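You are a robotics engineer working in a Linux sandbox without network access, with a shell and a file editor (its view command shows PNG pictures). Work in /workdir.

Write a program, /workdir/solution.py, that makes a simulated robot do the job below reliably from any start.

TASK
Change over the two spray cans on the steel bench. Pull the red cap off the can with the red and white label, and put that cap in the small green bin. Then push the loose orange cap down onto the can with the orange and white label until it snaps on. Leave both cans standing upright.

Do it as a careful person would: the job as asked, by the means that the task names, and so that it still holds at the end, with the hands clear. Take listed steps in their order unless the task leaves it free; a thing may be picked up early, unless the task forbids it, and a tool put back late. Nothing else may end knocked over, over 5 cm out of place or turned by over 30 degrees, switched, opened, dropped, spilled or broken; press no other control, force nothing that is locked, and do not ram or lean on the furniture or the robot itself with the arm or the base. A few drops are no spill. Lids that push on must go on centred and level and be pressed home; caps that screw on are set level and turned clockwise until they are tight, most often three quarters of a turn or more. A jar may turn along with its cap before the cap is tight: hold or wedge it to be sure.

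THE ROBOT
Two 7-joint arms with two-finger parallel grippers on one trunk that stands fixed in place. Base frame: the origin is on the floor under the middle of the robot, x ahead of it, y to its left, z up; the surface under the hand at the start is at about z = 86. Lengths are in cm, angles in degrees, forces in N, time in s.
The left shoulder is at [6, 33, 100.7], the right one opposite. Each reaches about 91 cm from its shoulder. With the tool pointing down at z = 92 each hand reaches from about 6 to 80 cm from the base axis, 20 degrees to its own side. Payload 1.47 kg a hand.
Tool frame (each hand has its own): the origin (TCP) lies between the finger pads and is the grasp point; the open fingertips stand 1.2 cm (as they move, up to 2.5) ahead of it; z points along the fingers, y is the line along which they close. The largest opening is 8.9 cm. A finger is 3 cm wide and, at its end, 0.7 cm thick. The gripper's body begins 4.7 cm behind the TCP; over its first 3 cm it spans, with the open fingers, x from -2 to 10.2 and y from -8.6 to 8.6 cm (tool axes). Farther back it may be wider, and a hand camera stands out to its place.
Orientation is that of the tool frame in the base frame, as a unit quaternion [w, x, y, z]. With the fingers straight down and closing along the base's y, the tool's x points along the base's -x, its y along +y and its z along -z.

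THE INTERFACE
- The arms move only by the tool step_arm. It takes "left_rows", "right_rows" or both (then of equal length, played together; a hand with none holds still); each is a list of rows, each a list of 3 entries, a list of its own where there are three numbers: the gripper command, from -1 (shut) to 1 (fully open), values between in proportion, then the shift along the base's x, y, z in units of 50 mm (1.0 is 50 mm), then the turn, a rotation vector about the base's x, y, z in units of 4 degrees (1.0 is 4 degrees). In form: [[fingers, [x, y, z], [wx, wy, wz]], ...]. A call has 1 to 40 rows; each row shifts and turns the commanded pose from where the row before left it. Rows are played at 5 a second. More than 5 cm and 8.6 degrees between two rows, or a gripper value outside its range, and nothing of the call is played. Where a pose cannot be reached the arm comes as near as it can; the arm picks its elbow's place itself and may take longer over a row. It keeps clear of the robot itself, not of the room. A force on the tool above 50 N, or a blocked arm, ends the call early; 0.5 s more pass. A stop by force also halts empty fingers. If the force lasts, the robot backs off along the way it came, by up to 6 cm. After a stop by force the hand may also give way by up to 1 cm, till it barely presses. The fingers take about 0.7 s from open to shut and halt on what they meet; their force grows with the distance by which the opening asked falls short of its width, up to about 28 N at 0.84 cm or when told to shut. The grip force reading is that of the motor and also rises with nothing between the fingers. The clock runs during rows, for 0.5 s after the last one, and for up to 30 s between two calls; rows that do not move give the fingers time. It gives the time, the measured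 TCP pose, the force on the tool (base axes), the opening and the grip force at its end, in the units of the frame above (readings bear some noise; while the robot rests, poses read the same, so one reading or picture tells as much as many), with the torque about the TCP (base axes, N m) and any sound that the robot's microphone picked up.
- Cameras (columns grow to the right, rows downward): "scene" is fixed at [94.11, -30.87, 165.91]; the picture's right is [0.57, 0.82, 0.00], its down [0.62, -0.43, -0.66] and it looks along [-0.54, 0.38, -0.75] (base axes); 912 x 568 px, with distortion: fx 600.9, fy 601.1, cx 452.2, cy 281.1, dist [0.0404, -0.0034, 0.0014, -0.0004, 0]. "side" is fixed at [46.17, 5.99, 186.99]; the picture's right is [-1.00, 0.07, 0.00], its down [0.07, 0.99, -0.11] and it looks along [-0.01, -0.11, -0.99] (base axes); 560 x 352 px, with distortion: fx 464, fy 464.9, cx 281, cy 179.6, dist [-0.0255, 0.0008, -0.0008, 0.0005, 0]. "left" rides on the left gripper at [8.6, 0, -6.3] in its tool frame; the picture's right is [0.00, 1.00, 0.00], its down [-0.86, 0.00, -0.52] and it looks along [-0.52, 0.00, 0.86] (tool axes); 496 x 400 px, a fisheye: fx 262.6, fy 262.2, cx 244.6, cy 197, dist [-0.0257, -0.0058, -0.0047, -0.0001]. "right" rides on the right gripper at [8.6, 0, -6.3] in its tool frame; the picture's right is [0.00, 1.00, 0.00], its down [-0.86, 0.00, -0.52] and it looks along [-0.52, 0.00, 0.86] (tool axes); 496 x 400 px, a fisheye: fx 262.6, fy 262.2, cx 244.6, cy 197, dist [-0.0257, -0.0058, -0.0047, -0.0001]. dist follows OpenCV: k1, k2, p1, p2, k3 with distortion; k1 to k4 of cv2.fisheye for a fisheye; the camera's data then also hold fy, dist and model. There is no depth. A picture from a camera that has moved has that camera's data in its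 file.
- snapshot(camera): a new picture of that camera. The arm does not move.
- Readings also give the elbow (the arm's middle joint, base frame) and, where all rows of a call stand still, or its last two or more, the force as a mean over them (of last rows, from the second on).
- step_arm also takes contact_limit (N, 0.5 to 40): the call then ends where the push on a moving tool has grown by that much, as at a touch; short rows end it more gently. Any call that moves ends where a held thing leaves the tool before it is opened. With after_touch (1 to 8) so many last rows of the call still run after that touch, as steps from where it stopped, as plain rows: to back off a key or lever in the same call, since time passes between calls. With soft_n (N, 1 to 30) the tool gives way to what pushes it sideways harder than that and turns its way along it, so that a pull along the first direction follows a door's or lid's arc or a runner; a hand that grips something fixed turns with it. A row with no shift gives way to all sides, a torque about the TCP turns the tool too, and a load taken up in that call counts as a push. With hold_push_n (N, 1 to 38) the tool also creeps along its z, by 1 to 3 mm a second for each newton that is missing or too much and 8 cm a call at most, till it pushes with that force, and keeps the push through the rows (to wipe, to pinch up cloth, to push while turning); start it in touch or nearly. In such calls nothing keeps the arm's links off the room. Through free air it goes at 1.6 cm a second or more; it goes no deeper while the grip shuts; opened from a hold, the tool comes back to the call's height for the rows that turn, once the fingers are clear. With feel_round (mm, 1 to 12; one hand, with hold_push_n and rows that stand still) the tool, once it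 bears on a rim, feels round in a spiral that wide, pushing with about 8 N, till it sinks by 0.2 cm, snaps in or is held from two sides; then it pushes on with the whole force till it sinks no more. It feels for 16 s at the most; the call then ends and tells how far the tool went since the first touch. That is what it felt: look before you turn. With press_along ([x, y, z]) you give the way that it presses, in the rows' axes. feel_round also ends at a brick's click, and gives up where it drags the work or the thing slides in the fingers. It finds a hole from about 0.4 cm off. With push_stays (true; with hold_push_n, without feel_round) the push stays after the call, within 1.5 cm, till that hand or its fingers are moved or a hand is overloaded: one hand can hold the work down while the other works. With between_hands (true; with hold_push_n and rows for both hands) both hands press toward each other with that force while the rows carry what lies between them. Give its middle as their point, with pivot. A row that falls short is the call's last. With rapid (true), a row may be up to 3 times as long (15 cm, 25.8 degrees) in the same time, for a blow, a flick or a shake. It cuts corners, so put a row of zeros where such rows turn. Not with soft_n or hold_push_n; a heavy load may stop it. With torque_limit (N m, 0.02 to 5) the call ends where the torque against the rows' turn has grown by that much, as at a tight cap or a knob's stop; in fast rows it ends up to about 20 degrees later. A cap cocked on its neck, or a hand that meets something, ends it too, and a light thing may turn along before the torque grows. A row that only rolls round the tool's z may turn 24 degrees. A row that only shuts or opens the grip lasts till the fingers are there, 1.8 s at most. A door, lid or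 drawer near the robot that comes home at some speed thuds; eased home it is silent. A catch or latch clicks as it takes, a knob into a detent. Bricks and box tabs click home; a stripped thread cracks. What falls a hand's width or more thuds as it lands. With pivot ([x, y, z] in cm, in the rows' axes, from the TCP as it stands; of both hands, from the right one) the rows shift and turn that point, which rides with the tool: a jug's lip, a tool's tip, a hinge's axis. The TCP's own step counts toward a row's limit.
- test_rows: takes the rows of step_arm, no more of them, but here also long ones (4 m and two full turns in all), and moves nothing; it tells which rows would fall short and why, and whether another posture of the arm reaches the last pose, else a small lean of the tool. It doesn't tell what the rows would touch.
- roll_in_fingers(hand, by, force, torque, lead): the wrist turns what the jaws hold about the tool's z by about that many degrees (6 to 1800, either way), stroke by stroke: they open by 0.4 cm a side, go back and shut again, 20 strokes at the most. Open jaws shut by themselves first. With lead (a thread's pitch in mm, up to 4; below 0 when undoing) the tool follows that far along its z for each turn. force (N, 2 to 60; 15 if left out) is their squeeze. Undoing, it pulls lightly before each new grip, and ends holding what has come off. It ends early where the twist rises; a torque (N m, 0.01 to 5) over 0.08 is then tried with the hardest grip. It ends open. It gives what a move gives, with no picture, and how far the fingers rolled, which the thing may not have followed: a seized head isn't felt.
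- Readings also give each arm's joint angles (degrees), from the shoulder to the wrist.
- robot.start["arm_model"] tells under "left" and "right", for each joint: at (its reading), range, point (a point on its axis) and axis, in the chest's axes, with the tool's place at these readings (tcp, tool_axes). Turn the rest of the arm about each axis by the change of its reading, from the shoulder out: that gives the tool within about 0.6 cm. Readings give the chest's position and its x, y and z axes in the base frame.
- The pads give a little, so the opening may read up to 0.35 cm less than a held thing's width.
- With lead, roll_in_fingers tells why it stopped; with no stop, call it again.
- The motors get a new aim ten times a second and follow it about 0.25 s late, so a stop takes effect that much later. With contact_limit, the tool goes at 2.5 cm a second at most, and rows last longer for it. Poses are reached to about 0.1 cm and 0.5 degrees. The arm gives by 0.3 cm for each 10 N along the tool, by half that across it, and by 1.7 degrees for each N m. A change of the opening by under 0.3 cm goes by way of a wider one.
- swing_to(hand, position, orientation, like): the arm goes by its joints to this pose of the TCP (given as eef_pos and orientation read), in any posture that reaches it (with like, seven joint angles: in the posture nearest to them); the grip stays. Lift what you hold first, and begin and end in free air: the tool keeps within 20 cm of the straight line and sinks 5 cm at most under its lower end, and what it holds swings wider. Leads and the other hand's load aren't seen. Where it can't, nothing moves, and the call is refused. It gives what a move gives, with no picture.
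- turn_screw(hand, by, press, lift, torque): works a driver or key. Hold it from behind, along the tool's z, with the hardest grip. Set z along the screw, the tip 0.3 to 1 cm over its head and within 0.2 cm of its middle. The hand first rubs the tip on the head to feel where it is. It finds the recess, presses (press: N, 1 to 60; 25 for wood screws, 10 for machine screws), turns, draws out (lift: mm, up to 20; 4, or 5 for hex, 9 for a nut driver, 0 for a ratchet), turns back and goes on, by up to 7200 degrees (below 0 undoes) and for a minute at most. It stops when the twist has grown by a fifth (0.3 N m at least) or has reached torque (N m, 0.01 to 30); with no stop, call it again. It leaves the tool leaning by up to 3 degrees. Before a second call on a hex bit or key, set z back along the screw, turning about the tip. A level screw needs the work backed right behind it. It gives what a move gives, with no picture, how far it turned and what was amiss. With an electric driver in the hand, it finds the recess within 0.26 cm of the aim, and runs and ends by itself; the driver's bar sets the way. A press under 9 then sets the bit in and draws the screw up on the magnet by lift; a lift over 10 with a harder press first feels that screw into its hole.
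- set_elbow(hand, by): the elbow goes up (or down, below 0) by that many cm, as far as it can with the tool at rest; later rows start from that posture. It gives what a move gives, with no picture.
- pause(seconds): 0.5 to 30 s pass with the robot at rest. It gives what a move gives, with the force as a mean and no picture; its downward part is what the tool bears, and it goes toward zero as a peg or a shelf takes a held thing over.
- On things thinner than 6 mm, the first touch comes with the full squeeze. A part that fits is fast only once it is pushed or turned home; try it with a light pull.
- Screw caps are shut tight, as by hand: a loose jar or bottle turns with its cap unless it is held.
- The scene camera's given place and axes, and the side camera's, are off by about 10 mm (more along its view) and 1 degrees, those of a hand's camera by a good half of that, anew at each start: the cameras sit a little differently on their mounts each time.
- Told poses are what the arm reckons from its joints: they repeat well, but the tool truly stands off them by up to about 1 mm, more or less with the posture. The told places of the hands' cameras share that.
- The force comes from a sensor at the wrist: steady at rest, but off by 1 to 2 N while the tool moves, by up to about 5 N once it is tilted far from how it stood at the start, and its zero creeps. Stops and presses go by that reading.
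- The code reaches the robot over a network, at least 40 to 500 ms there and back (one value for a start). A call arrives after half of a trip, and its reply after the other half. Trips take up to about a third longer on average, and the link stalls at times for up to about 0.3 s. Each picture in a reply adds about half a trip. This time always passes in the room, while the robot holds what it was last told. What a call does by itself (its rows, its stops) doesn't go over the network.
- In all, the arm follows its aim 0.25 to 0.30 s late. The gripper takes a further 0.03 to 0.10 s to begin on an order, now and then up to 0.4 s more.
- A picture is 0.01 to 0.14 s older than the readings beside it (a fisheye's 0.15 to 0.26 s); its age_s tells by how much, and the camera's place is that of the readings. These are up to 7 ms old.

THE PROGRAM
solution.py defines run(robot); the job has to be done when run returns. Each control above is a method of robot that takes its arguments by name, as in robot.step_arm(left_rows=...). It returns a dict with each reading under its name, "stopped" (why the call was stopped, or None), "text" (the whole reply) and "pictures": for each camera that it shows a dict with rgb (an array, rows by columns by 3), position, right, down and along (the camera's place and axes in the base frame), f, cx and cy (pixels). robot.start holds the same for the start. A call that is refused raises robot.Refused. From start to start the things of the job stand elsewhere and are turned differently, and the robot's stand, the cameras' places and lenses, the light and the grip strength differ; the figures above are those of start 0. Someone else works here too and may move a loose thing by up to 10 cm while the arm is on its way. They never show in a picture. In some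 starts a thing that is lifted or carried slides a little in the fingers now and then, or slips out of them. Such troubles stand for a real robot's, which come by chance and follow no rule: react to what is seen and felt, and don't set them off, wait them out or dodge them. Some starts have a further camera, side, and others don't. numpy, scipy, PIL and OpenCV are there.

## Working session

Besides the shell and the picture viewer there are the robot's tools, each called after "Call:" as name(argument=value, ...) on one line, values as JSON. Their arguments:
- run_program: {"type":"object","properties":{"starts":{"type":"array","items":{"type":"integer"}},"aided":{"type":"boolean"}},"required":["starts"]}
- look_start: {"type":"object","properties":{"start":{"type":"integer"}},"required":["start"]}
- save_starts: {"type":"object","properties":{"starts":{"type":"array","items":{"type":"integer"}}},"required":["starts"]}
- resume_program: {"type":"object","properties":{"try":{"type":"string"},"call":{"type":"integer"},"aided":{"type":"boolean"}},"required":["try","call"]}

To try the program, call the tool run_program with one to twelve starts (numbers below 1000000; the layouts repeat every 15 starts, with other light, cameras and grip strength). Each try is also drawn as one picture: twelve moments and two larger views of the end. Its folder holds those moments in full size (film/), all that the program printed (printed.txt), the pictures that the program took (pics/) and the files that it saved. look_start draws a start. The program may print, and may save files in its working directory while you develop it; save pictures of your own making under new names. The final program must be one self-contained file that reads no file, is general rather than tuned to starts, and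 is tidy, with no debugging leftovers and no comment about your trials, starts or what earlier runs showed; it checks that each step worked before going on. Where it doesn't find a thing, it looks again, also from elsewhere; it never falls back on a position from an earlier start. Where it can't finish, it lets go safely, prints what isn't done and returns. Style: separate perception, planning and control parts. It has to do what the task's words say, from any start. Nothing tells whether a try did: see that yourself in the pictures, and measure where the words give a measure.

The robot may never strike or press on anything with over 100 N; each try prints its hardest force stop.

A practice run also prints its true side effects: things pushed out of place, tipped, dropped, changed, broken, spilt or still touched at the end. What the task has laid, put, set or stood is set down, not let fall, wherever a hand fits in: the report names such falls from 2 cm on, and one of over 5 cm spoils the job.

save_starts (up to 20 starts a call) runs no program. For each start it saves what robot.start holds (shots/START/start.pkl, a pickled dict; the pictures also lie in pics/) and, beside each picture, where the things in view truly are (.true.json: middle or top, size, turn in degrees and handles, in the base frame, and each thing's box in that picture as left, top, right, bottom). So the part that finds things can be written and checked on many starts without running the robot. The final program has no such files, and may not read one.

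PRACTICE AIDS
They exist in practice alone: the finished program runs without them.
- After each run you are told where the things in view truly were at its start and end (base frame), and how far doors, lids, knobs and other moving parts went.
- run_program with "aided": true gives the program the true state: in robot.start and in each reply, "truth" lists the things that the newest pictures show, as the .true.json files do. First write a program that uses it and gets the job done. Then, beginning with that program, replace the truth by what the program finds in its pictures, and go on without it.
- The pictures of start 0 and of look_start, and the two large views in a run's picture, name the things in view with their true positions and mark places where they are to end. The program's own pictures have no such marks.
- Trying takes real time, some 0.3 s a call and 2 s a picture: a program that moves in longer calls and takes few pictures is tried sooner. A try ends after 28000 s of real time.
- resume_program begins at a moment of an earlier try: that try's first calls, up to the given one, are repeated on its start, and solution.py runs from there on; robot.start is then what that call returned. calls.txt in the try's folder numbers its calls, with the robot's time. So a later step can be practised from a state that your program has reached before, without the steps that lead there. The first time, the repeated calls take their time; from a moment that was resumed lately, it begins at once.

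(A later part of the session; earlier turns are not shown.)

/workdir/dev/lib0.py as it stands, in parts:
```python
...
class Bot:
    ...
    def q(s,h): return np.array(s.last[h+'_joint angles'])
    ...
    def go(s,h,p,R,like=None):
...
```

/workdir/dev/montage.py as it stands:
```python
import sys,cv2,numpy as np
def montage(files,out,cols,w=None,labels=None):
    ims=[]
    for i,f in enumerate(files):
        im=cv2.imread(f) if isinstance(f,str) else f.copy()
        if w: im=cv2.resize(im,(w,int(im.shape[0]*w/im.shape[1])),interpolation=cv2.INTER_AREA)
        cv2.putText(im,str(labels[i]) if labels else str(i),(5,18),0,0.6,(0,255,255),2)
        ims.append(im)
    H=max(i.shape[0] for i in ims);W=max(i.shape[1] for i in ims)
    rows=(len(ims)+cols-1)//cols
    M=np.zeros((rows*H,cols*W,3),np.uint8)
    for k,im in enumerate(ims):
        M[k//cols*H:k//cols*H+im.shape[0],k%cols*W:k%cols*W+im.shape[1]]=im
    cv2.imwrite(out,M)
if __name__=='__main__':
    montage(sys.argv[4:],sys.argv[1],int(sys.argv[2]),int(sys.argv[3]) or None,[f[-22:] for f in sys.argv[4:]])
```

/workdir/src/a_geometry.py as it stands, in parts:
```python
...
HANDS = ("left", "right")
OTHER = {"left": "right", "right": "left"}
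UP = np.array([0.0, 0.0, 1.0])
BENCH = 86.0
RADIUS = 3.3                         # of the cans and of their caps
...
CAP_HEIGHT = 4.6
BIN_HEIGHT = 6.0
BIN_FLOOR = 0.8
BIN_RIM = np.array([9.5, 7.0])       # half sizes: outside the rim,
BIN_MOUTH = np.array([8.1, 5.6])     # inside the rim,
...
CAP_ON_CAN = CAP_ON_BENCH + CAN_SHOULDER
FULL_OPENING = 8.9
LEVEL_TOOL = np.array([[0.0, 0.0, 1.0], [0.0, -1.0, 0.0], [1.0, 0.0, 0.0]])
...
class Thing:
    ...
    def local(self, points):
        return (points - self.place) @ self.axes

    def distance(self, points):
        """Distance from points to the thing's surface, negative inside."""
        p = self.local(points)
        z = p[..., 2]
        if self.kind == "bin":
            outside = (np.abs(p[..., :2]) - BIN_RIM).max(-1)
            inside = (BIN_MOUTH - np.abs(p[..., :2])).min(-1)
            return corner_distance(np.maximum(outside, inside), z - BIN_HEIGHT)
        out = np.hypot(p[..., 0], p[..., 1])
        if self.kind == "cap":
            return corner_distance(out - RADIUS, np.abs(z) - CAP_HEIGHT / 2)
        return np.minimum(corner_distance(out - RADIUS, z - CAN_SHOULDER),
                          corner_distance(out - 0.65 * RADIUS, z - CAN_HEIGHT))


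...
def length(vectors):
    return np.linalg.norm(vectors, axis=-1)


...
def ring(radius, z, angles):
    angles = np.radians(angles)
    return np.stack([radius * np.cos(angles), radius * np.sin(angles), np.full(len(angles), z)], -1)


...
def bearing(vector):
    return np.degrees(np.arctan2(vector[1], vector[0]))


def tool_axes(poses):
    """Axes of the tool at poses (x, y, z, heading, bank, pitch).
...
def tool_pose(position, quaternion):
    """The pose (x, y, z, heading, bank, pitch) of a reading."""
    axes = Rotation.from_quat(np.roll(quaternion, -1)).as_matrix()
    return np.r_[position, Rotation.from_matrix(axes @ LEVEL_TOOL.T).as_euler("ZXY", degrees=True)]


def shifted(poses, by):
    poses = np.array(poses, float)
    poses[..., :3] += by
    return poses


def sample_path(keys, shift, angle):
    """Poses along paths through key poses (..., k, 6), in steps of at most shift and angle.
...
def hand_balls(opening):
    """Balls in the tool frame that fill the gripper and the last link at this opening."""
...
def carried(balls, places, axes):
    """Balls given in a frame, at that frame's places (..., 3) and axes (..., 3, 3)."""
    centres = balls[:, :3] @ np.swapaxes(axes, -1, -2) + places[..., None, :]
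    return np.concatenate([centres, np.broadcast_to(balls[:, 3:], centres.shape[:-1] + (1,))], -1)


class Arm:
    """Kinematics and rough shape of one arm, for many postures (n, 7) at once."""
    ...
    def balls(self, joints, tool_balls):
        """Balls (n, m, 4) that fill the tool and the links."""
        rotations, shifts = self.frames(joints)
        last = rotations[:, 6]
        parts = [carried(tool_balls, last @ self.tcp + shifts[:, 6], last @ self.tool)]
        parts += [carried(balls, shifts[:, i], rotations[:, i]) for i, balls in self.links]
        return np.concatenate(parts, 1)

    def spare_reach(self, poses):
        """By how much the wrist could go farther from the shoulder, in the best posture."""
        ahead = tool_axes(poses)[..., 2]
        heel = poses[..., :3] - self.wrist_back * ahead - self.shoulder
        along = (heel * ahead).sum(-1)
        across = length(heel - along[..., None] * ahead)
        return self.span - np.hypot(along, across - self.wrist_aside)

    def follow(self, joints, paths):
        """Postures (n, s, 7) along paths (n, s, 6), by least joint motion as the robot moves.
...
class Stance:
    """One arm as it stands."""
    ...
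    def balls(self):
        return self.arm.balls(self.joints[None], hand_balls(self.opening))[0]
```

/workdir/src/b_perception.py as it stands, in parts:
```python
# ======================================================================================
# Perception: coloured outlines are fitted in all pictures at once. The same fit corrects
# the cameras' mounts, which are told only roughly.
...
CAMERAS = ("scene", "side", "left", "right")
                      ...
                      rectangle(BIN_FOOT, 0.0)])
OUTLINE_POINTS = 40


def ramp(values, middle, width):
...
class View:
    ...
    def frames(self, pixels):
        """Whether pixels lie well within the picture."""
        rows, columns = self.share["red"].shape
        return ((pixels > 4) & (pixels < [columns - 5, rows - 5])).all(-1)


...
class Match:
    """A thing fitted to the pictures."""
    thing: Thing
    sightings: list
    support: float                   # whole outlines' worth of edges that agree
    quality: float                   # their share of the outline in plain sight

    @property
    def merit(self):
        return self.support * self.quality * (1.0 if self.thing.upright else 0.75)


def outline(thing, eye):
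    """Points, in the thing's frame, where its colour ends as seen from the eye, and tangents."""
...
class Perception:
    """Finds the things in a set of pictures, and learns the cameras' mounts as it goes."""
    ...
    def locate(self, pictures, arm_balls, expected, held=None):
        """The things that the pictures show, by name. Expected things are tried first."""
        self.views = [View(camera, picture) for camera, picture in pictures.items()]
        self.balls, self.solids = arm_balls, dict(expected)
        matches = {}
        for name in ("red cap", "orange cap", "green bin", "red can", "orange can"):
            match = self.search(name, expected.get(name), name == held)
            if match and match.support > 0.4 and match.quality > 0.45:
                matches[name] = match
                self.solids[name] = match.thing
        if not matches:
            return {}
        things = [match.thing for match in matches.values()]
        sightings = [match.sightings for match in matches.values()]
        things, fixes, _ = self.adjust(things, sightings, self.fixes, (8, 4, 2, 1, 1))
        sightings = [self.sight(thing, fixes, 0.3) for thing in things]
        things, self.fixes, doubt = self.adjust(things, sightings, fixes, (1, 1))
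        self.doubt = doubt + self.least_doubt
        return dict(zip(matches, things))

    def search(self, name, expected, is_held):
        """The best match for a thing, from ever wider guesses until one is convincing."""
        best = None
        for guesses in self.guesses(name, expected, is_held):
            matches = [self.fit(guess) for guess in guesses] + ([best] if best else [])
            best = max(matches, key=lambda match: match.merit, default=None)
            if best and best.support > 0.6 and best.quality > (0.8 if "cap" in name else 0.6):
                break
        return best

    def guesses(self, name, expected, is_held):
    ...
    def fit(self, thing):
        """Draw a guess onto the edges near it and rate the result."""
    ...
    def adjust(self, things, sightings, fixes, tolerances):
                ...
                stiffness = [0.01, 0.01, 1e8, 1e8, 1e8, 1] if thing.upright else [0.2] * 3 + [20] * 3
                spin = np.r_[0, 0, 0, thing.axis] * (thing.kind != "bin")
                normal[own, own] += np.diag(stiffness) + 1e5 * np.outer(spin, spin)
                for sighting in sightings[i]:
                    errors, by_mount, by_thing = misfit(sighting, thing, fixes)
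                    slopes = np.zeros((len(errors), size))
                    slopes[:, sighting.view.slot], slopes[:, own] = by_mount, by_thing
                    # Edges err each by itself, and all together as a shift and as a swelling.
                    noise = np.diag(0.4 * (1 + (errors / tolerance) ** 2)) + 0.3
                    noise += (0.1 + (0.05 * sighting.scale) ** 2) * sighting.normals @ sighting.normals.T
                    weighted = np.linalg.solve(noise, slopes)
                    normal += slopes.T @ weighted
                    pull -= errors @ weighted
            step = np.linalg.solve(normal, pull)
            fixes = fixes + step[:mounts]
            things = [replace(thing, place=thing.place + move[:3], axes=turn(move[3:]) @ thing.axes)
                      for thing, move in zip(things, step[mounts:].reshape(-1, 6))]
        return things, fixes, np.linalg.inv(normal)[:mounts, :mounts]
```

View /workdir/dev/m1.png

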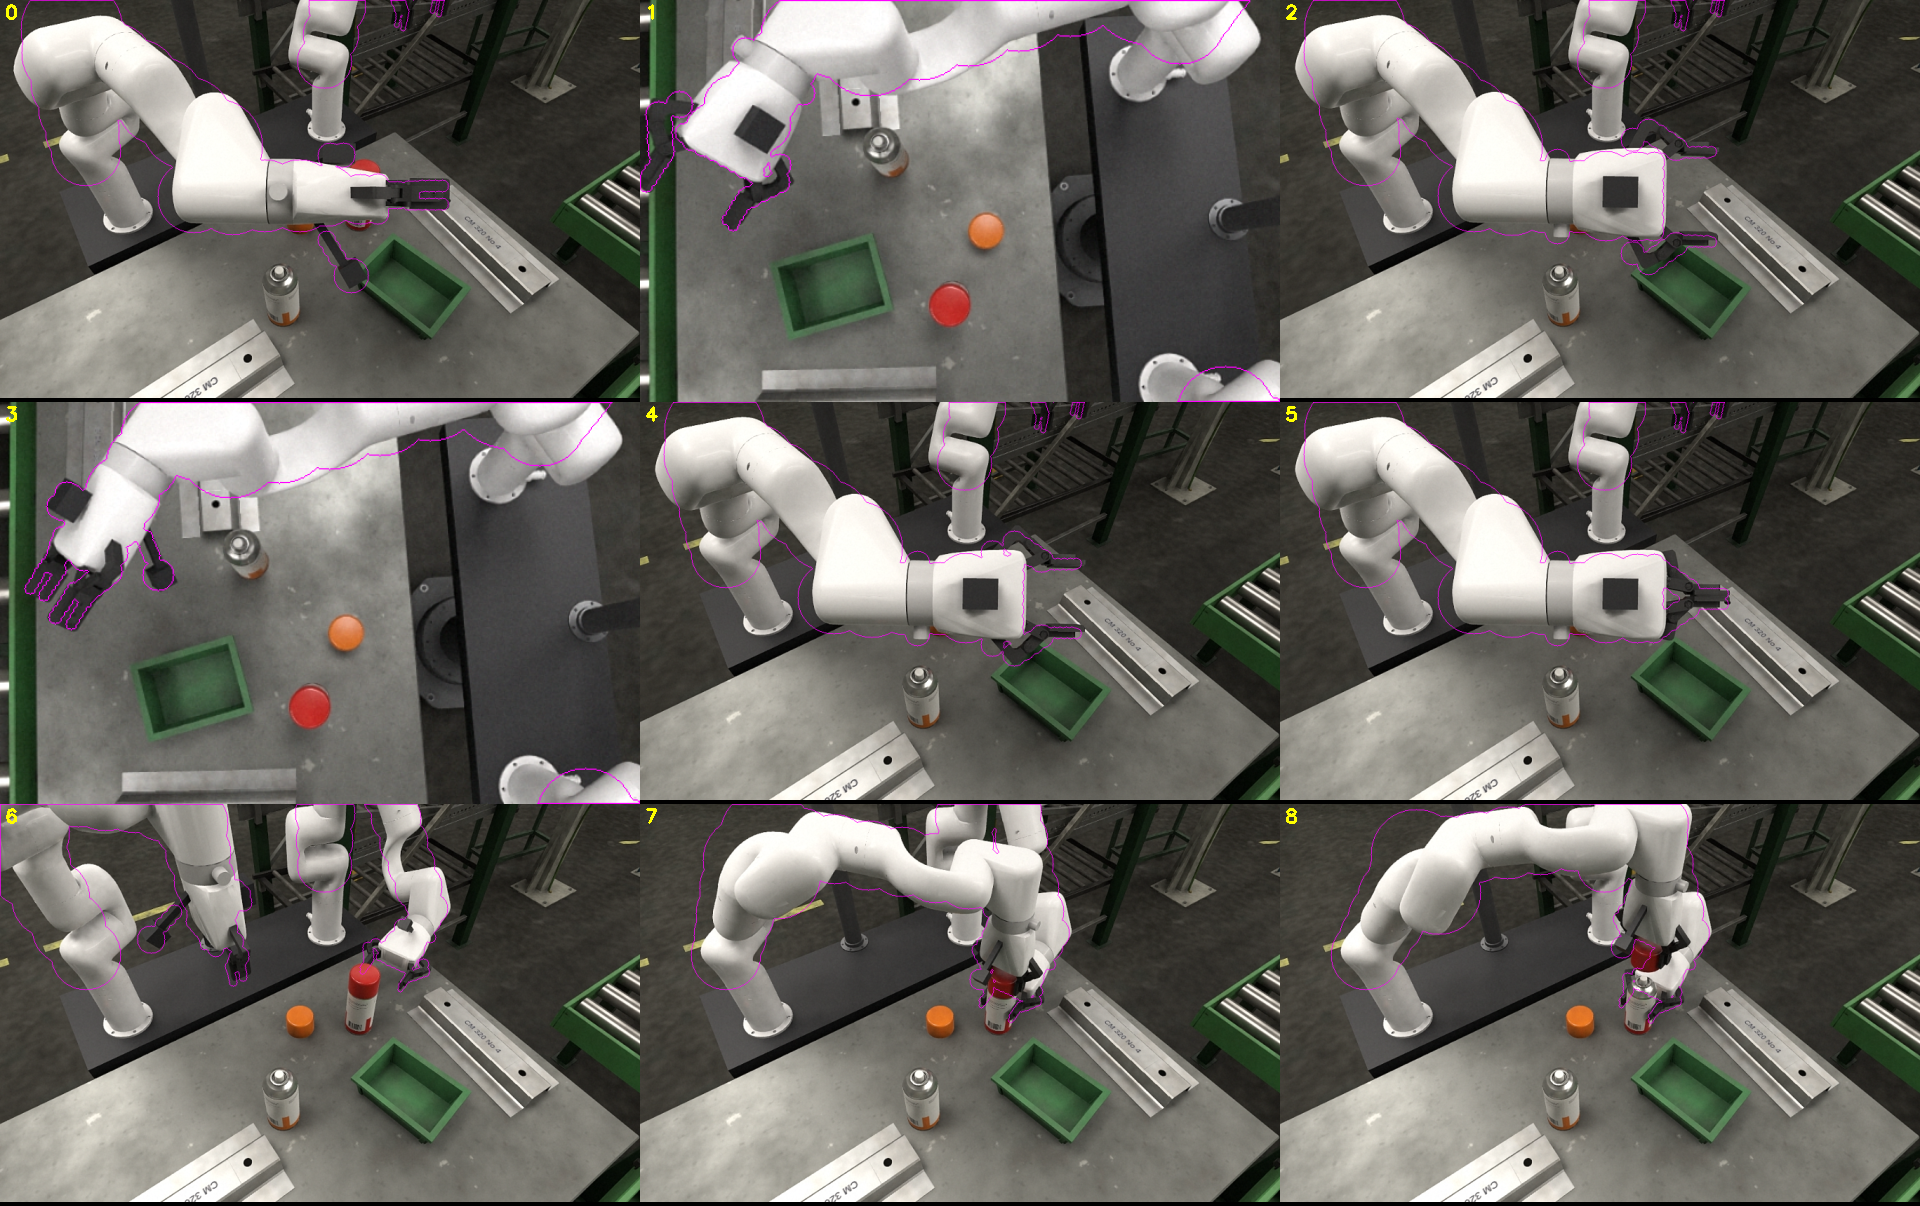

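```bash
cd /workdir/src && cat > c_planning.py <<'E'
# ======================================================================================
# Planning: many ways to reach a goal are rated for clearance and for the joints' ease.
# An approach is a few stations (tool poses) that end at the goal; a route leads to the first.
# ======================================================================================

HOVER = 5.5                          # lifts fingers or a held cap clear of a cap or nozzle
GRIP_HIGH = 0.8                      # a cap is gripped this far above its middle
HOLD_HEIGHT = BENCH + 9.3
RELEASE_OPENING = 7.7
LEAST_GAP = 0.35
LEAST_EASE = 3.0
CLUTTER = 4.4                        # flat parts up to this height may lie anywhere on the bench
PITCHES = (90, 75, 60, 50, 40, 32, 105, 115)
HEADINGS = np.arange(0, 360, 15)


@dataclass
class Load:
    """A cap in a hand, with its pose in the tool frame."""
    hand: str
    cap: Thing

    @classmethod
    def taken(cls, hand, pose, cap):
        axes = tool_axes(pose)
        return cls(hand, replace(cap, place=(cap.place - pose[:3]) @ axes, axes=axes.T @ cap.axes,
                                 upright=False))

    def at(self, pose):
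        """The cap in the base frame when the tool is at this pose."""
        axes = tool_axes(pose)
        return replace(self.cap, place=pose[:3] + axes @ self.cap.place, axes=axes @ self.cap.axes)

    def pitch(self, lean=0.0):
        """The tool's pitch at which the cap leans forward by that angle."""
        ahead, _, up = LEVEL_TOOL @ self.cap.axis
        return (lean - bearing((up, ahead)) + 90) % 360 - 90

    def poses(self, places, headings, lean=0.0):
        """Tool poses that bring the cap's middle to each of the places, at each heading."""
        poses = np.array([[*place, heading, 0.0, self.pitch(lean)]
                          for place in places for heading in headings])
        return shifted(poses, -tool_axes(poses) @ self.cap.place)

    def balls(self):
        middles = np.vstack([ring(2.3, z, np.arange(0, 360, 45)) for z in (-1.3, 1.3)])
        return carried(np.insert(middles, 3, 1.3, axis=1), self.cap.place, self.cap.axes)


@dataclass
class Plan:
    hand: str
    route: np.ndarray
    stations: np.ndarray


def from_above(poses, heights):
    """Approaches that come straight down to the poses, with stations at these heights over them."""
    return np.stack([shifted(poses, height * UP) for height in (*heights, 0.0)], 1)


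def holds(can, arm):
    """Approaches from the side, with level fingers, to the body of a can."""
    ahead = bearing(can.place - arm.shoulder)
    poses = np.array([[*can.place[:2], HOLD_HEIGHT, ahead + aside, 0.0, pitch]
                      for aside in range(-100, 101, 10) for pitch in (5, 9)])
    back = -ring(1.0, 0.0, poses[:, 3])
    high = shifted(poses, 6 * back + 15 * UP) + [0, 0, 0, 0, 0, 8]
    return np.stack([high, shifted(poses, 6.5 * back), shifted(poses, 3 * back), poses], 1)


def grasps(cap):
    """Approaches from above to a cap in any pose, with the fingers closing across its axis."""
    point = cap.place + GRIP_HIGH * cap.axis * cap.axis[2]
    poses = np.array([[*point, bearing(cap.axis) + heading, 0.0, pitch]
                      for heading in HEADINGS for pitch in PITCHES])
    across = np.abs(tool_axes(poses)[..., 1] @ cap.axis) < 0.15
    return from_above(poses[across], (2 * HOVER, HOVER))


def resting_height(lean):
    """Height of a cap's middle over what it rests on."""
    return np.abs(ring(1.0, 0.0, [lean])[0, :2]) @ [CAP_HEIGHT / 2, RADIUS]


def into_bin(load, bin_):
    """Approaches that bring a held cap down to the bin's floor, or as near to it as may be.

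    Returns them with costs that favour the floor itself and its middle.
    """
    lean = min((0, 90, 180, 270), key=lambda lean: abs(load.pitch(lean) - 72))
    spots = np.array(list(itertools.product((0, -1.7, 1.7, -3.2, 3.2), (0, -1, 1), (0, 0.7, 1.4))))
    floor = bin_.place + (BIN_FLOOR + resting_height(lean)) * UP
    poses = load.poses(floor + spots @ bin_.axes.T, bearing(bin_.axes[:, 0]) + HEADINGS, lean)
    return (from_above(poses, (BIN_HEIGHT + 1.5,)),
            np.repeat(np.abs(spots) @ [0.15, 0.5, 3.0], len(HEADINGS)))


def onto_can(load, can):
    """Approaches that bring a held cap level onto a can, and their costs."""
    poses = load.poses([[*can.place[:2], CAP_ON_CAN]], HEADINGS)
    return from_above(poses, (HOVER,)), np.zeros(len(poses))


def onto_bench(load, things):
    """Approaches that set a held cap down in a free spot among the things, and their costs.

    A cap that can't be stood upright is laid on its side rather than on its top.
    """
    among = np.mean([thing.place for thing in things], 0)
    middle = np.array([among[0] - 12, among[1], BENCH])
    spots = middle + np.vstack([ring(r, 0.0, np.arange(0, 360, 45)) for r in (4, 9, 14)])
    room = np.min([thing.distance(spots + UP) for thing in things], 0)
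    room[[any(thing.contains(spot + UP) for thing in things) for spot in spots]] = 0
    spots = spots[np.argsort(0.1 * length(spots - middle) - np.minimum(room, 11))[:5]]
    leans = {0: 0.0, 90: 4.0, 270: 4.0, 105: 5.0, 255: 5.0, 180: 30.0}
    poses = [load.poses(spots + resting_height(lean) * UP, HEADINGS, lean) for lean in leans]
    return from_above(np.vstack(poses), (HOVER,)), np.repeat(list(leans.values()), len(poses[0]))


def lookouts(arm, variant):
    """Poses beside the work from which the hand's camera sees it; each variant from elsewhere."""
    x, y, z, heading, pitch = ((34, 36, 118, -45, 35), (52, 28, 126, -75, 55),
                               (40, 22, 130, 10, 45))[variant % 3]
    side = np.sign(arm.shoulder[1])
    return np.array([[[x, side * (y + out), z + rise, side * heading, 0.0, pitch + rise]]
                     for out in (0, 8) for rise in (0, 8)])


class Planner:
    """Plans the moves of one hand among the things and the other arm."""

    def __init__(self, hand, stances, things, opening=FULL_OPENING, load=None):
        self.hand, self.stance, self.arm = hand, stances[hand], stances[hand].arm
        self.things = list(things)
        other = stances.get(OTHER[hand])
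        self.other = other.balls() if other else np.zeros((0, 4))
        self.tool = hand_balls(opening)
        self.laden_tool = np.vstack([self.tool, load.balls()]) if load else self.tool

    def gaps(self, balls):
        """Least gaps from sets of balls (..., m, 4) to the bench, the other arm and each thing."""
        centres, radii = balls[..., :3], balls[..., 3]
        x, y, z = np.ascontiguousarray(np.moveaxis(centres, -1, 0), np.float32)
        to_arm = np.full(radii.shape, 50, np.float32)
        for cx, cy, cz, radius in self.other.astype(np.float32):
            np.minimum(to_arm, np.sqrt((x - cx) ** 2 + (y - cy) ** 2 + (z - cz) ** 2) - radius, to_arm)
        distances = [z - BENCH, to_arm] + [thing.distance(centres) for thing in self.things]
        return np.stack([(distance - radii).min(-1) for distance in distances], -1)

    def crowding(self, balls):
        """Cost of the tightest places along approaches, given by their balls (n, s, m, 4)."""
        gaps = self.gaps(balls).min(1)
        bulky = np.where(balls[..., 3] > 1, balls[..., 2] - balls[..., 3], np.inf).min((1, 2))
        cost = 2 * np.maximum(BENCH + CLUTTER - bulky, 0)
        cost += (6 * np.exp(-np.maximum(gaps[:, 1:], 0) / 1.2)).sum(1)
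        return np.where(gaps.min(1) < LEAST_GAP, np.inf, cost)

    def screen(self, approaches, costs):
        """Add rough costs to those given, from the hand's shape and the arm's length alone."""
        spare = self.arm.spare_reach(approaches).min(1)
        costs = np.where(spare > 0.3, costs + 3 * np.exp(-np.abs(spare) / 2), np.inf)
        left = np.isfinite(costs)
        if left.any():
            poses, _ = sample_path(approaches[left], 4.0, 15)
            costs[left] += self.crowding(carried(self.tool, poses[..., :3], tool_axes(poses)))
        return costs

    def rate(self, approaches, costs):
        """The approaches that the arm can follow, best first, with costs and final postures."""
        screened = self.screen(approaches, costs)
        best = [i for i in np.argsort(screened)[:120] if np.isfinite(screened[i])]
        if not best:
            return approaches[:0], np.zeros(0), np.zeros((0, 7))
        here = self.stance.pose
        approaches, costs = np.tile(approaches[best], (2, 1, 1)), np.tile(costs[best], 2)
        windings = np.floor((approaches[:, 0, 3] - here[3]) / 360) + np.repeat([0, 1], len(best))
        approaches[..., 3] -= 360 * windings[:, None]
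        path, marks = sample_path(np.insert(approaches, 0, here, axis=1), 3.0, 10)
        postures, ease = self.arm.follow(self.stance.joints, path)
        effort = np.abs(np.diff(postures, axis=1)).sum((1, 2))
        postures, ease = postures[:, marks[1]:], ease[:, marks[1]:].min(1)
        costs = costs + self.crowding(self.arm.balls(postures, self.tool)) + 0.003 * effort
        costs += np.where(ease < LEAST_EASE, np.inf, 4 * np.exp(-np.abs(ease) / 12))
        costs += 3 * np.exp(-np.abs(postures[..., 5]).min(1) / 12)     # a straight wrist flips
        order = [i for i in np.argsort(costs) if np.isfinite(costs[i])]
        return approaches[order], costs[order], postures[order, -1]

    def detours(self, goal):
        """Key poses (n, 5, 6) of ways to the goal: backing off or not, rising, and swerving."""
        here, routes = self.stance.pose, []
        for back, height, early, late in itertools.product((0, 7), (0, 24, 31), (0, 0.3), (0.7, 1)):
            out = shifted(here, -back * tool_axes(here)[:, 2])
            vias = out + np.outer((early, late), goal - out)
            vias[:, 2] = np.maximum(vias[:, 2], BENCH + height)
            routes.append([here, out, *vias, goal])
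        swerves = np.random.default_rng(0).normal(size=(2 * len(routes), 2, 6)) * [7, 7, 3, 20, 0, 15]
        routes = np.tile(routes, (3, 1, 1))
        routes[-len(swerves):, 2:4] += swerves
        return routes

    def route(self, goal):
        """Key poses of the best way through free air to the goal, or None."""
        routes = self.detours(goal)
        path, _ = sample_path(routes, 2.5, 10)
        postures, ease = self.arm.follow(self.stance.joints, path)
        able = ease.min(1) >= min(LEAST_EASE, ease[0, 0] - 0.5)
        if not able.any():
            return None
        routes, path, postures, ease = routes[able], path[able], postures[able], ease[able]
        balls = self.arm.balls(postures, self.laden_tool)
        gaps = self.gaps(balls)
        steps = length(np.diff(path, axis=1) * [1, 1, 1, 0.2, 0.2, 0.2])
        lowest = (balls[:, 1:, :len(self.laden_tool)] @ [0, 0, 1, -1]).min(2)
        toll = 0.05 + 0.15 * (lowest < CAP_ON_CAN + 4)       # a can may be moved into the way
        toll += (2 * np.exp(-np.maximum(gaps[:, 1:], 0) / 1.5)).sum(2)
        toll += 0.3 * np.exp(-np.abs(ease[:, 1:]) / 10)
        costs = (toll * steps).sum(1) + 0.003 * np.abs(np.diff(postures, axis=1)).sum((1, 2))
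        allowed = np.minimum(np.minimum(gaps[:, 0], gaps[:, -1]) - 0.2, 1.2)
        allowed = np.maximum(allowed, np.minimum(gaps[:, 0] - 0.2, LEAST_GAP))
        costs[(gaps.min(1) < allowed).any(1)] = np.inf
        return routes[costs.argmin(), 1:] if np.isfinite(costs.min()) else None

    def plans(self, approaches, costs):
        """Whole plans for the best few approaches, best first."""
        rated = self.rate(approaches, costs)[0]
        for rank in (0, 1, 2, 4, 8, 16, 32, 64):
            route = self.route(rated[rank, 0]) if rank < len(rated) else None
            if route is not None:
                yield Plan(self.hand, route, rated[rank])


def grasp_costs(hand, stances, things, cap, approaches, sequel):
    """Costs of grasps: for leaning, and for the sequel, which gives the approaches of a load."""
    others = [thing for thing in things if thing is not cap]
    planner = Planner(hand, {hand: stances[hand]}, others, RELEASE_OPENING)
    poses = approaches[:, -1]
    costs = 0.02 * np.abs(poses[:, 5] - 88)
    for pitch in np.unique(poses[:, 5]):
        alike = poses[:, 5] == pitch
        for facing in (-1, 1) if abs(cap.axis[2]) < 0.98 else (0,):
            group = alike & (facing * ring(1.0, 0.0, poses[:, 3]) @ cap.axis >= 0)
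            if group.any():
                load = Load.taken(hand, poses[group][0], cap)
                after = planner.screen(*sequel(load)).min()
                if np.isinf(after):  # the cap would have to be set down and taken anew
                    after = 30 + planner.screen(*onto_bench(load, others)).min()
                costs[group] += after
    return costs


def pick_plans(hands, stances, things, cap, sequel):
    """Plans for one of these hands to grasp a cap in a way that suits the sequel."""
    approaches, options = grasps(cap), []
    for hand in hands:
        planner = Planner(hand, stances, things)
        costs = grasp_costs(hand, stances, things, cap, approaches, sequel)
        options.append((min(planner.rate(approaches, costs)[1], default=np.inf), planner, costs))
    for _, planner, costs in sorted(options, key=lambda option: option[0]):
        yield from planner.plans(approaches, costs)


def hold_plans(stances, things, cap, sequel):
    """Plans for a hand to hold the can under a cap, so that the other can take the cap."""
    pulls, options = grasps(cap), []
    for holder in HANDS:
        puller = OTHER[holder]
        pull_costs = grasp_costs(puller, stances, things, cap, pulls, sequel)
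        planner = Planner(holder, stances, things)
        approaches = holds(cap, planner.arm)
        rated = zip(*planner.rate(approaches, np.zeros(len(approaches))))
        for stations, cost, joints in itertools.islice(rated, 14):
            holding = {**stances, holder: Stance(planner.arm, stations[-1], joints, 2 * RADIUS)}
            costs = Planner(puller, holding, things).rate(pulls, pull_costs)[1]
            if len(costs):
                options.append((cost + costs[0], planner, stations))
    for _, planner, stations in sorted(options, key=lambda option: option[0]):
        route = planner.route(stations[0])
        if route is not None:
            yield Plan(planner.hand, route, stations)


E
cat > d_control.py <<'E'
# ======================================================================================
# Control: key poses become rows for the robot, and its replies become readings.
# ======================================================================================

TRAVEL, CARRY, CLOSE, GENTLE, CREEP = 3.5, 2.0, 1.2, 0.3, 0.1      # cm a row
MOST_ROWS = 40


class Trouble(Exception):
    """A step didn't work out."""


class Control:
    def __init__(self, robot):
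        self.robot, self.reading = robot, robot.start
        self.arms = {hand: Arm(robot.start, hand) for hand in HANDS}
        self.cameras = [camera for camera in CAMERAS if camera in robot.start["pictures"]]
        self.fingers = dict.fromkeys(HANDS, 1.0)
        self.headings = dict.fromkeys(HANDS, 0.0)
        self.sounds = ""

    def pose(self, hand):
        """The tool's pose, with its heading wound like the one last asked for."""
        pose = tool_pose(self.reading[f"{hand}_eef_pos"], self.reading[f"{hand}_orientation"])
        pose[3] += 360 * round((self.headings[hand] - pose[3]) / 360)
        return pose

    def opening(self, hand):
        return self.reading[f"{hand}_grip_width"]

    def grips(self, hand):
        """Whether the fingers are shut on something as wide as a can or a cap."""
        return self.fingers[hand] < 0 and abs(self.opening(hand) - 2 * RADIUS) < 0.6

    def stances(self):
        return {hand: Stance(arm, self.pose(hand), np.array(self.reading[f"{hand}_joint angles"]),
                             self.opening(hand)) for hand, arm in self.arms.items()}

    def pictures(self, cameras):
        return {camera: self.robot.snapshot(camera=camera)["pictures"][camera]
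                for camera in cameras if camera in self.cameras}

    def rows(self, hand, keys, shift, angle):
        """Rows that lead from the present pose through the key poses."""
        poses, _ = sample_path(np.vstack([self.pose(hand), keys]), shift, angle)
        turns = Rotation.from_matrix(tool_axes(poses))
        turns = np.degrees((turns[1:] * turns[:-1].inv()).as_rotvec())
        return [[self.fingers[hand], (step / 5).tolist(), (twist / 4).tolist()]
                for step, twist in zip(np.diff(poses[:, :3], axis=0), turns)]

    def still(self, hand, count):
        return [[self.fingers[hand], [0, 0, 0], [0, 0, 0]]] * count

    def play(self, hand, rows, **limits):
        """Play rows; returns why they were stopped, or None."""
        for first in range(0, len(rows), MOST_ROWS):
            batch = {f"{hand}_rows": rows[first:first + MOST_ROWS]}
            try:
                self.reading = self.robot.step_arm(**batch, **limits)
            except self.robot.Refused as refusal:
                raise Trouble(f"a move of the {hand} hand was refused: {refusal}") from refusal
            self.sounds += str(self.reading.get("heard", ""))
            if self.reading["stopped"]:
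                break
        return self.reading["stopped"]

    def can_follow(self, plan):
        """Whether the robot itself agrees that it can go through a plan's poses."""
        keys = np.vstack([plan.route, plan.stations[1:]])
        for coarse in itertools.count(1):
            rows = self.rows(plan.hand, keys, 4 * coarse, 10 * coarse)
            if len(rows) <= MOST_ROWS:
                return "fall short" not in self.robot.test_rows(**{f"{plan.hand}_rows": rows})["text"]

    def move(self, hand, keys, speed, **limits):
        """Go through key poses and come to rest; anything that prevents it is trouble."""
        keys = np.atleast_2d(keys)
        rows = self.rows(hand, keys, speed, 7.5) + self.still(hand, 1)
        self.headings[hand] = keys[-1, 3]
        stopped = self.play(hand, rows, **limits)
        if stopped or length(self.pose(hand)[:3] - keys[-1, :3]) > 0.7:
            raise Trouble(f"the {hand} hand didn't arrive: {stopped or 'it fell short'}")

    def touch(self, hand, depth, force, speed=GENTLE):
        """Go straight down by depth at the most; tells whether that force ended the move."""
        rows = self.rows(hand, shifted(self.pose(hand), -depth * UP), speed, 1)
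        return bool(self.play(hand, rows, contact_limit=force))

    def set_fingers(self, hand, opening):
        self.fingers[hand] = 2 * opening / FULL_OPENING - 1
        self.play(hand, self.still(hand, 3))

    def weigh(self, hand):
        """The downward force on the tool at rest."""
        self.play(hand, self.still(hand, 3))
        return -self.reading[f"{hand}_wrist_force"][2]

    def heard(self, sound):
        """Whether that sound was among those picked up since the last time of asking."""
        sounds, self.sounds = self.sounds, ""
        return sound in sounds


E
cat > e_job.py <<'E'
# ======================================================================================
# The job: every step starts from what is seen and felt, so it can be taken up again
# after a slip or after something was moved.
# ======================================================================================

ATTEMPTS = 8
MOVED = 1.2                          # a thing seen this far from where it was calls for a new plan
BUMP, PULL_LIMIT, PRESS = 6.0, 35.0, 24.0        # forces


class Moved(Trouble):
    """Something is no longer where the plan took it to be."""


class Job:
    def __init__(self, robot):
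        self.control, self.perception = Control(robot), Perception()
        self.things, self.seen, self.load = {}, set(), None
        self.snapped = False
        self.take_in(robot.start["pictures"])

    # Looking

    def take_in(self, pictures):
        """Update the things, and the pose of a held cap, from these pictures."""
        stances, load = self.control.stances(), self.load
        if load:
            self.things[load.cap.name] = load.at(stances[load.hand].pose)
        balls = np.vstack([stance.balls() for stance in stances.values()])
        found = self.perception.locate(pictures, balls, self.things, load and load.cap.name)
        for colour in ("red", "orange"):
            cap = found.get(f"{colour} cap")
            if cap and cap.upright and abs(cap.place[2] - CAP_ON_CAN) < 1:
                found[f"{colour} can"] = replace(cap, kind="can", place=np.r_[cap.place[:2], BENCH])
        self.things.update(found)
        self.seen = set(found)
        if load and load.cap.name in found:
            self.load = Load.taken(load.hand, stances[load.hand].pose, found[load.cap.name])

    def look(self, *needed):
        self.take_in(self.control.pictures(CAMERAS))
        missing = [name for name in needed if name not in self.seen]
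        if missing:
            raise Trouble(f"not in sight: the {', the '.join(missing)}")

    def survey(self, *needed):
        """Draw the hands aside and look, from other places too until the things are seen."""
        for variant in range(3):
            for hand in sorted(HANDS, key=lambda hand: self.control.pose(hand)[2]):
                self.stand_aside(hand, variant)
            self.look()
            if self.seen.issuperset(needed):
                return
        self.look(*needed)

    def check_unmoved(self, planned_for):
        for thing in planned_for:
            if thing.shift_to(self.things[thing.name]) > MOVED:
                raise Moved(f"the {thing.name} has moved")

    def standing(self):
        """The things that are not in a hand."""
        return [thing for name, thing in self.things.items()
                if not (self.load and name == self.load.cap.name)]

    def on_can(self, colour):
        cap, can = self.things.get(f"{colour} cap"), self.things.get(f"{colour} can")
        return bool(cap and can and cap.axis[2] > 0.97
                    and length(cap.place - [*can.place[:2], CAP_ON_CAN]) < 1.0)

    def red_done(self):
        cap, bin_ = self.things.get("red cap"), self.things.get("green bin")
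        held = self.load and self.load.cap.colour == "red"
        return bool(cap and bin_ and not held and bin_.contains(cap.place))

    def orange_done(self):
        return self.snapped and self.on_can("orange")

    # Moving about

    def travel(self, plans):
        """Go to the first station of the first plan that the robot can follow."""
        for plan in plans:
            if self.control.can_follow(plan):
                laden = self.load and self.load.hand == plan.hand
                self.control.move(plan.hand, plan.route, CARRY if laden else TRAVEL)
                return plan
        raise Trouble("no clear way was found")

    def planner(self, hand):
        load = self.load if self.load and self.load.hand == hand else None
        opening = RELEASE_OPENING if load else self.control.opening(hand)
        return Planner(hand, self.control.stances(), self.standing(), opening, load)

    def stand_aside(self, hand, variant=0):
        poses = lookouts(self.control.arms[hand], variant)
        if length(poses[:, 0, :3] - self.control.pose(hand)[:3]).min() > 1:
            self.travel(self.planner(hand).plans(poses, np.arange(len(poses)) / 2))

    def close_in(self, plans, name):
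        """Follow an approach to a thing, looking again at every station, and shut the fingers."""
        planned_for, place = self.standing(), self.things[name].place
        plan = self.travel(plans)
        self.look(name)
        self.check_unmoved(planned_for)
        for station in plan.stations[1:]:
            goal = shifted(station, self.things[name].place - place)
            self.control.move(plan.hand, goal, CLOSE, contact_limit=BUMP)
            self.look()
            self.check_unmoved(planned_for)
        self.control.set_fingers(plan.hand, 0)
        if not self.control.grips(plan.hand):
            raise Trouble(f"the {plan.hand} hand got no grip at the {name}")
        return plan.hand

    def grasp(self, hands, name, sequel):
        plans = pick_plans(hands, self.control.stances(), self.standing(), self.things[name], sequel)
        hand = self.close_in(plans, name)
        self.load = Load.taken(hand, self.control.pose(hand), self.things[name])
        return hand

    def lift(self, hand, height, speed=CLOSE, **limits):
        self.control.move(hand, shifted(self.control.pose(hand), height * UP), speed, **limits)

    def check_load(self):
        self.control.weigh(self.load.hand)
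        if not self.control.grips(self.load.hand):
            raise Trouble(f"the {self.load.cap.name} has slipped out")

    def bring_over(self, sequel, target=None):
        """Carry the held cap over its goal, making up for sliding; returns the way left down."""
        hand, name = self.load.hand, self.load.cap.name
        self.look()
        self.check_load()
        planned_for = self.standing()
        plan = self.travel(self.planner(hand).plans(*sequel(self.load)))
        hover, goal = plan.stations
        place = self.load.at(hover).place - (self.things[target].place if target else 0)
        lean = hover[5] - self.load.pitch()
        for _ in range(4):
            self.look(name, *filter(None, [target]))
            self.check_load()
            self.check_unmoved(planned_for)
            over = place + (self.things[target].place if target else 0)
            pose = self.load.poses([over], [hover[3]], lean)[0]
            change = pose - self.control.pose(hand)
            if abs(change[5]) > 8:
                raise Moved(f"the {name} has turned in the fingers")
            self.control.move(hand, pose, CLOSE)
            if length(change[:3]) < 0.4 and abs(change[5]) < 4:
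                break
        return hover[2] - goal[2]

    def let_go(self, hand, rise=HOVER):
        """Open the fingers and draw them up and out."""
        if self.load and self.load.hand == hand:
            self.things[self.load.cap.name] = self.load.at(self.control.pose(hand))
            self.load = None
        self.control.set_fingers(hand, RELEASE_OPENING)
        self.lift(hand, rise)
        self.control.set_fingers(hand, FULL_OPENING)

    def set_down(self, sequel, target=None):
        """Lower the held cap until it bears on something, or the hand fits no deeper; let go."""
        hand = self.load.hand
        depth = self.bring_over(sequel, target)
        top = self.control.pose(hand)[2]
        self.control.touch(hand, depth + 0.3, 4.0)
        self.check_load()
        sunk = top - self.control.pose(hand)[2]
        if sunk < depth - 1.2:
            self.lift(hand, sunk)
            raise Trouble(f"the {self.load.cap.name} met something on its way down")
        self.let_go(hand, sunk)

    def can_reach(self, sequel):
        return len(self.planner(self.load.hand).rate(*sequel(self.load))[0]) > 0

    def to_bin(self, load):
        return into_bin(load, self.things["green bin"])

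    def to_can(self, load):
        return onto_can(load, self.things["orange can"])

    def to_bench(self, load):
        return onto_bench(load, self.standing())

    # The steps

    def pull_red_cap(self):
        """One hand holds the can by its body while the other pulls the cap straight up."""
        plans = hold_plans(self.control.stances(), self.standing(), self.things["red cap"],
                           self.to_bin)
        holder = self.close_in(plans, "red cap")
        puller = self.grasp([OTHER[holder]], "red cap", self.to_bin)
        unladen = self.control.weigh(puller)
        self.lift(puller, HOVER, GENTLE, contact_limit=PULL_LIMIT)
        if not self.control.heard("pop") and self.control.weigh(puller) > unladen + 2.5:
            raise Trouble("the red cap didn't come off")
        self.release_can(holder)
        self.stand_aside(holder)

    def release_can(self, holder):
        """Make sure that the can bears on the bench, open the fingers and back them off."""
        self.control.touch(holder, 0.2, 3.0, CREEP)
        self.control.set_fingers(holder, FULL_OPENING)
        pose = self.control.pose(holder)
        self.control.move(holder, shifted(pose, -ring(6.5, 0.0, [pose[3]])[0]), CLOSE)

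    def bin_red_cap(self):
        if not self.load and self.on_can("red"):
            self.pull_red_cap()
        elif not self.load:
            self.lift(self.grasp(HANDS, "red cap", self.to_bin), 2 * HOVER)
        if self.can_reach(self.to_bin):
            self.set_down(self.to_bin, "green bin")
        else:
            self.set_down(self.to_bench)

    def press_orange_cap(self, depth):
        """Lower the cap over the can's dome, which centres it, and push until it snaps."""
        hand = self.load.hand
        seat = self.control.pose(hand)[2] - depth
        unladen = self.control.weigh(hand)
        self.control.heard("snap")
        self.control.touch(hand, depth + 1.0, BUMP)
        self.check_load()
        if self.control.pose(hand)[2] > seat + 1.6:
            self.lift(hand, seat + HOVER - self.control.pose(hand)[2])
            raise Trouble("the orange cap didn't go over the can")
        self.control.touch(hand, 3.8, PRESS - BUMP, CREEP)
        self.snapped = self.control.heard("snap")
        self.control.ease_off(hand, unladen)
        if not self.snapped:         # a cap that is fast takes the can's weight along
            self.lift(hand, 0.6, CREEP)
            self.snapped = self.control.weigh(hand) > unladen + 1.5
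            self.control.touch(hand, 0.9, 4.0, CREEP)
        self.let_go(hand)

    def cap_orange_can(self):
        if not self.load:
            loosely_on = self.on_can("orange")
            hand = self.grasp(HANDS, "orange cap", self.to_can)
            if loosely_on:
                self.press_orange_cap(0.0)
                return
            self.lift(hand, 2 * HOVER)
        if self.can_reach(self.to_can):
            self.press_orange_cap(self.bring_over(self.to_can, "orange can"))
        else:
            self.set_down(self.to_bench)

    def sort_out_hands(self):
        """After trouble: forget a cap that is lost, and open each hand that carries none."""
        if self.load and not self.control.grips(self.load.hand):
            del self.things[self.load.cap.name]
            self.load = None
        for hand in HANDS:
            if self.control.fingers[hand] < 1 and not (self.load and self.load.hand == hand):
                self.control.set_fingers(hand, FULL_OPENING)

    def pursue(self, step, done, needed):
        """Work at a step until it is seen to be done, or the attempts are used up."""
        fresh = False
        for _ in range(ATTEMPTS):
            try:
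                self.sort_out_hands()
                if not fresh:
                    self.survey(*needed)
                    if done():
                        return True
                fresh = False
                step()
            except Trouble as trouble:
                print(f"Trying again: {trouble}.")
                fresh = isinstance(trouble, Moved) and self.load is not None
        return False

    def finish(self):
        """Put down what is still held, clear the hands and say how things stand."""
        for _ in range(3):
            try:
                self.sort_out_hands()
                if self.load:
                    self.set_down(self.to_bench)
                for hand in HANDS:
                    self.stand_aside(hand)
                break
            except Trouble as trouble:
                print(f"While clearing the hands: {trouble}.")
        checks = {"the red cap is not in the bin": self.red_done(),
                  "the orange cap is not snapped on": self.orange_done(),
                  "the red can isn't seen standing": "red can" in self.seen,
                  "the orange can isn't seen standing": "orange can" in self.seen}
        undone = [fault for fault, fine in checks.items() if not fine]
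        print(f"Not done: {'; '.join(undone)}." if undone else "Done.")


def run(robot):
    job = Job(robot)
    if job.pursue(job.bin_red_cap, job.red_done, ("red cap", "red can", "green bin")):
        job.pursue(job.cap_orange_can, job.orange_done, ("orange cap", "orange can"))
    job.finish()
E
python3 - <<'E'
p='a_geometry.py'; s=open(p).read()
s=s.replace('''    @property
    def axis(self):''','''    @property
    def name(self):
        return f"{self.colour} {self.kind}"

    @property
    def axis(self):''')
s=s.replace('''    def distance(self, points):''','''    def contains(self, point):
        """Whether this is a bin with the point in it, below its rim."""
        return self.kind == "bin" and (np.abs(self.local(point)) < [*BIN_MOUTH, BIN_HEIGHT]).all()

    def shift_to(self, later):
        """About how far the thing's parts are from where they are in its later pose."""
        lever = BIN_RIM[0] * self.axes[:, 0] if self.kind == "bin" else RADIUS * self.axis
        turned = np.cross(lever, later.axes[:, 0 if self.kind == "bin" else 2])
        return length(later.place - self.place) + length(turned)

    def distance(self, points):''')
s=s.replace('''        """Balls (n, m, 4) that fill the tool and the links."""
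        rotations, shifts = self.frames(joints)''','''        """Balls (..., m, 4) that fill the tool and the links at postures (..., 7)."""
        rotations, shifts = self.frames(joints.reshape(-1, 7))''')
s=s.replace('''        return np.concatenate(parts, 1)

    def spare''','''        return np.concatenate(parts, 1).reshape(joints.shape[:-1] + (-1, 4))

    def spare''')
s=s.replace("self.arm.balls(self.joints[None], hand_balls(self.opening))[0]","self.arm.balls(self.joints, hand_balls(self.opening))")
open(p,'w').write(s)

p='d_control.py'; s=open(p).read()
s=s.replace('''    def set_fingers(self''','''    def ease_off(self, hand, unladen):
        """Take back a downward push, until the tool bears about what it did unladen."""
        for _ in range(4):
            push = unladen - self.weigh(hand)
            if push < 2:
                break
            self.play(hand, [[self.fingers[hand], [0, 0, push / STIFFNESS / 5 / 4], [0, 0, 0]]] * 4)

    def set_fingers(self''')
s=s.replace("MOST_ROWS = 40\n","MOST_ROWS = 40\nSTIFFNESS = 16.0                     # N for each cm by which a blocked tool lags its aim\n")
open(p,'w').write(s)

p='b_perception.py'; s=open(p).read()
s=s.replace('''OUTLINE_POINTS = 40
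''','''OUTLINE_POINTS = 40
CONVINCING = {"cap": 0.8, "bin": 0.75, "can": 0.6}       # shares of an outline that are found
''')
s=s.replace('''        return self.support * self.quality * (1.0 if self.thing.upright else 0.75)
''','''        likely = (1.0 if self.thing.upright else 0.75) * (1.0 if self.thing.axis[2] > -0.5 else 0.9)
        return self.support * self.quality * likely

    @property
    def convincing(self):
        return self.support > 0.6 and self.quality > CONVINCING[self.thing.kind]
''')
s=s.replace('''            if best and best.support > 0.6 and best.quality > (0.8 if "cap" in name else 0.6):
                break
        return best
''','''            if best and best.convincing:
                return best
        if best and best.thing.kind == "bin":    # other green things can draw its outline aside
            nudged = [self.fit(replace(best.thing, place=best.thing.place + best.thing.axes @ nudge))
                      for nudge in ring(2.5, 0.0, np.arange(0, 360, 90))]
            best = max(nudged + [best], key=lambda match: match.merit)
        return best
''')
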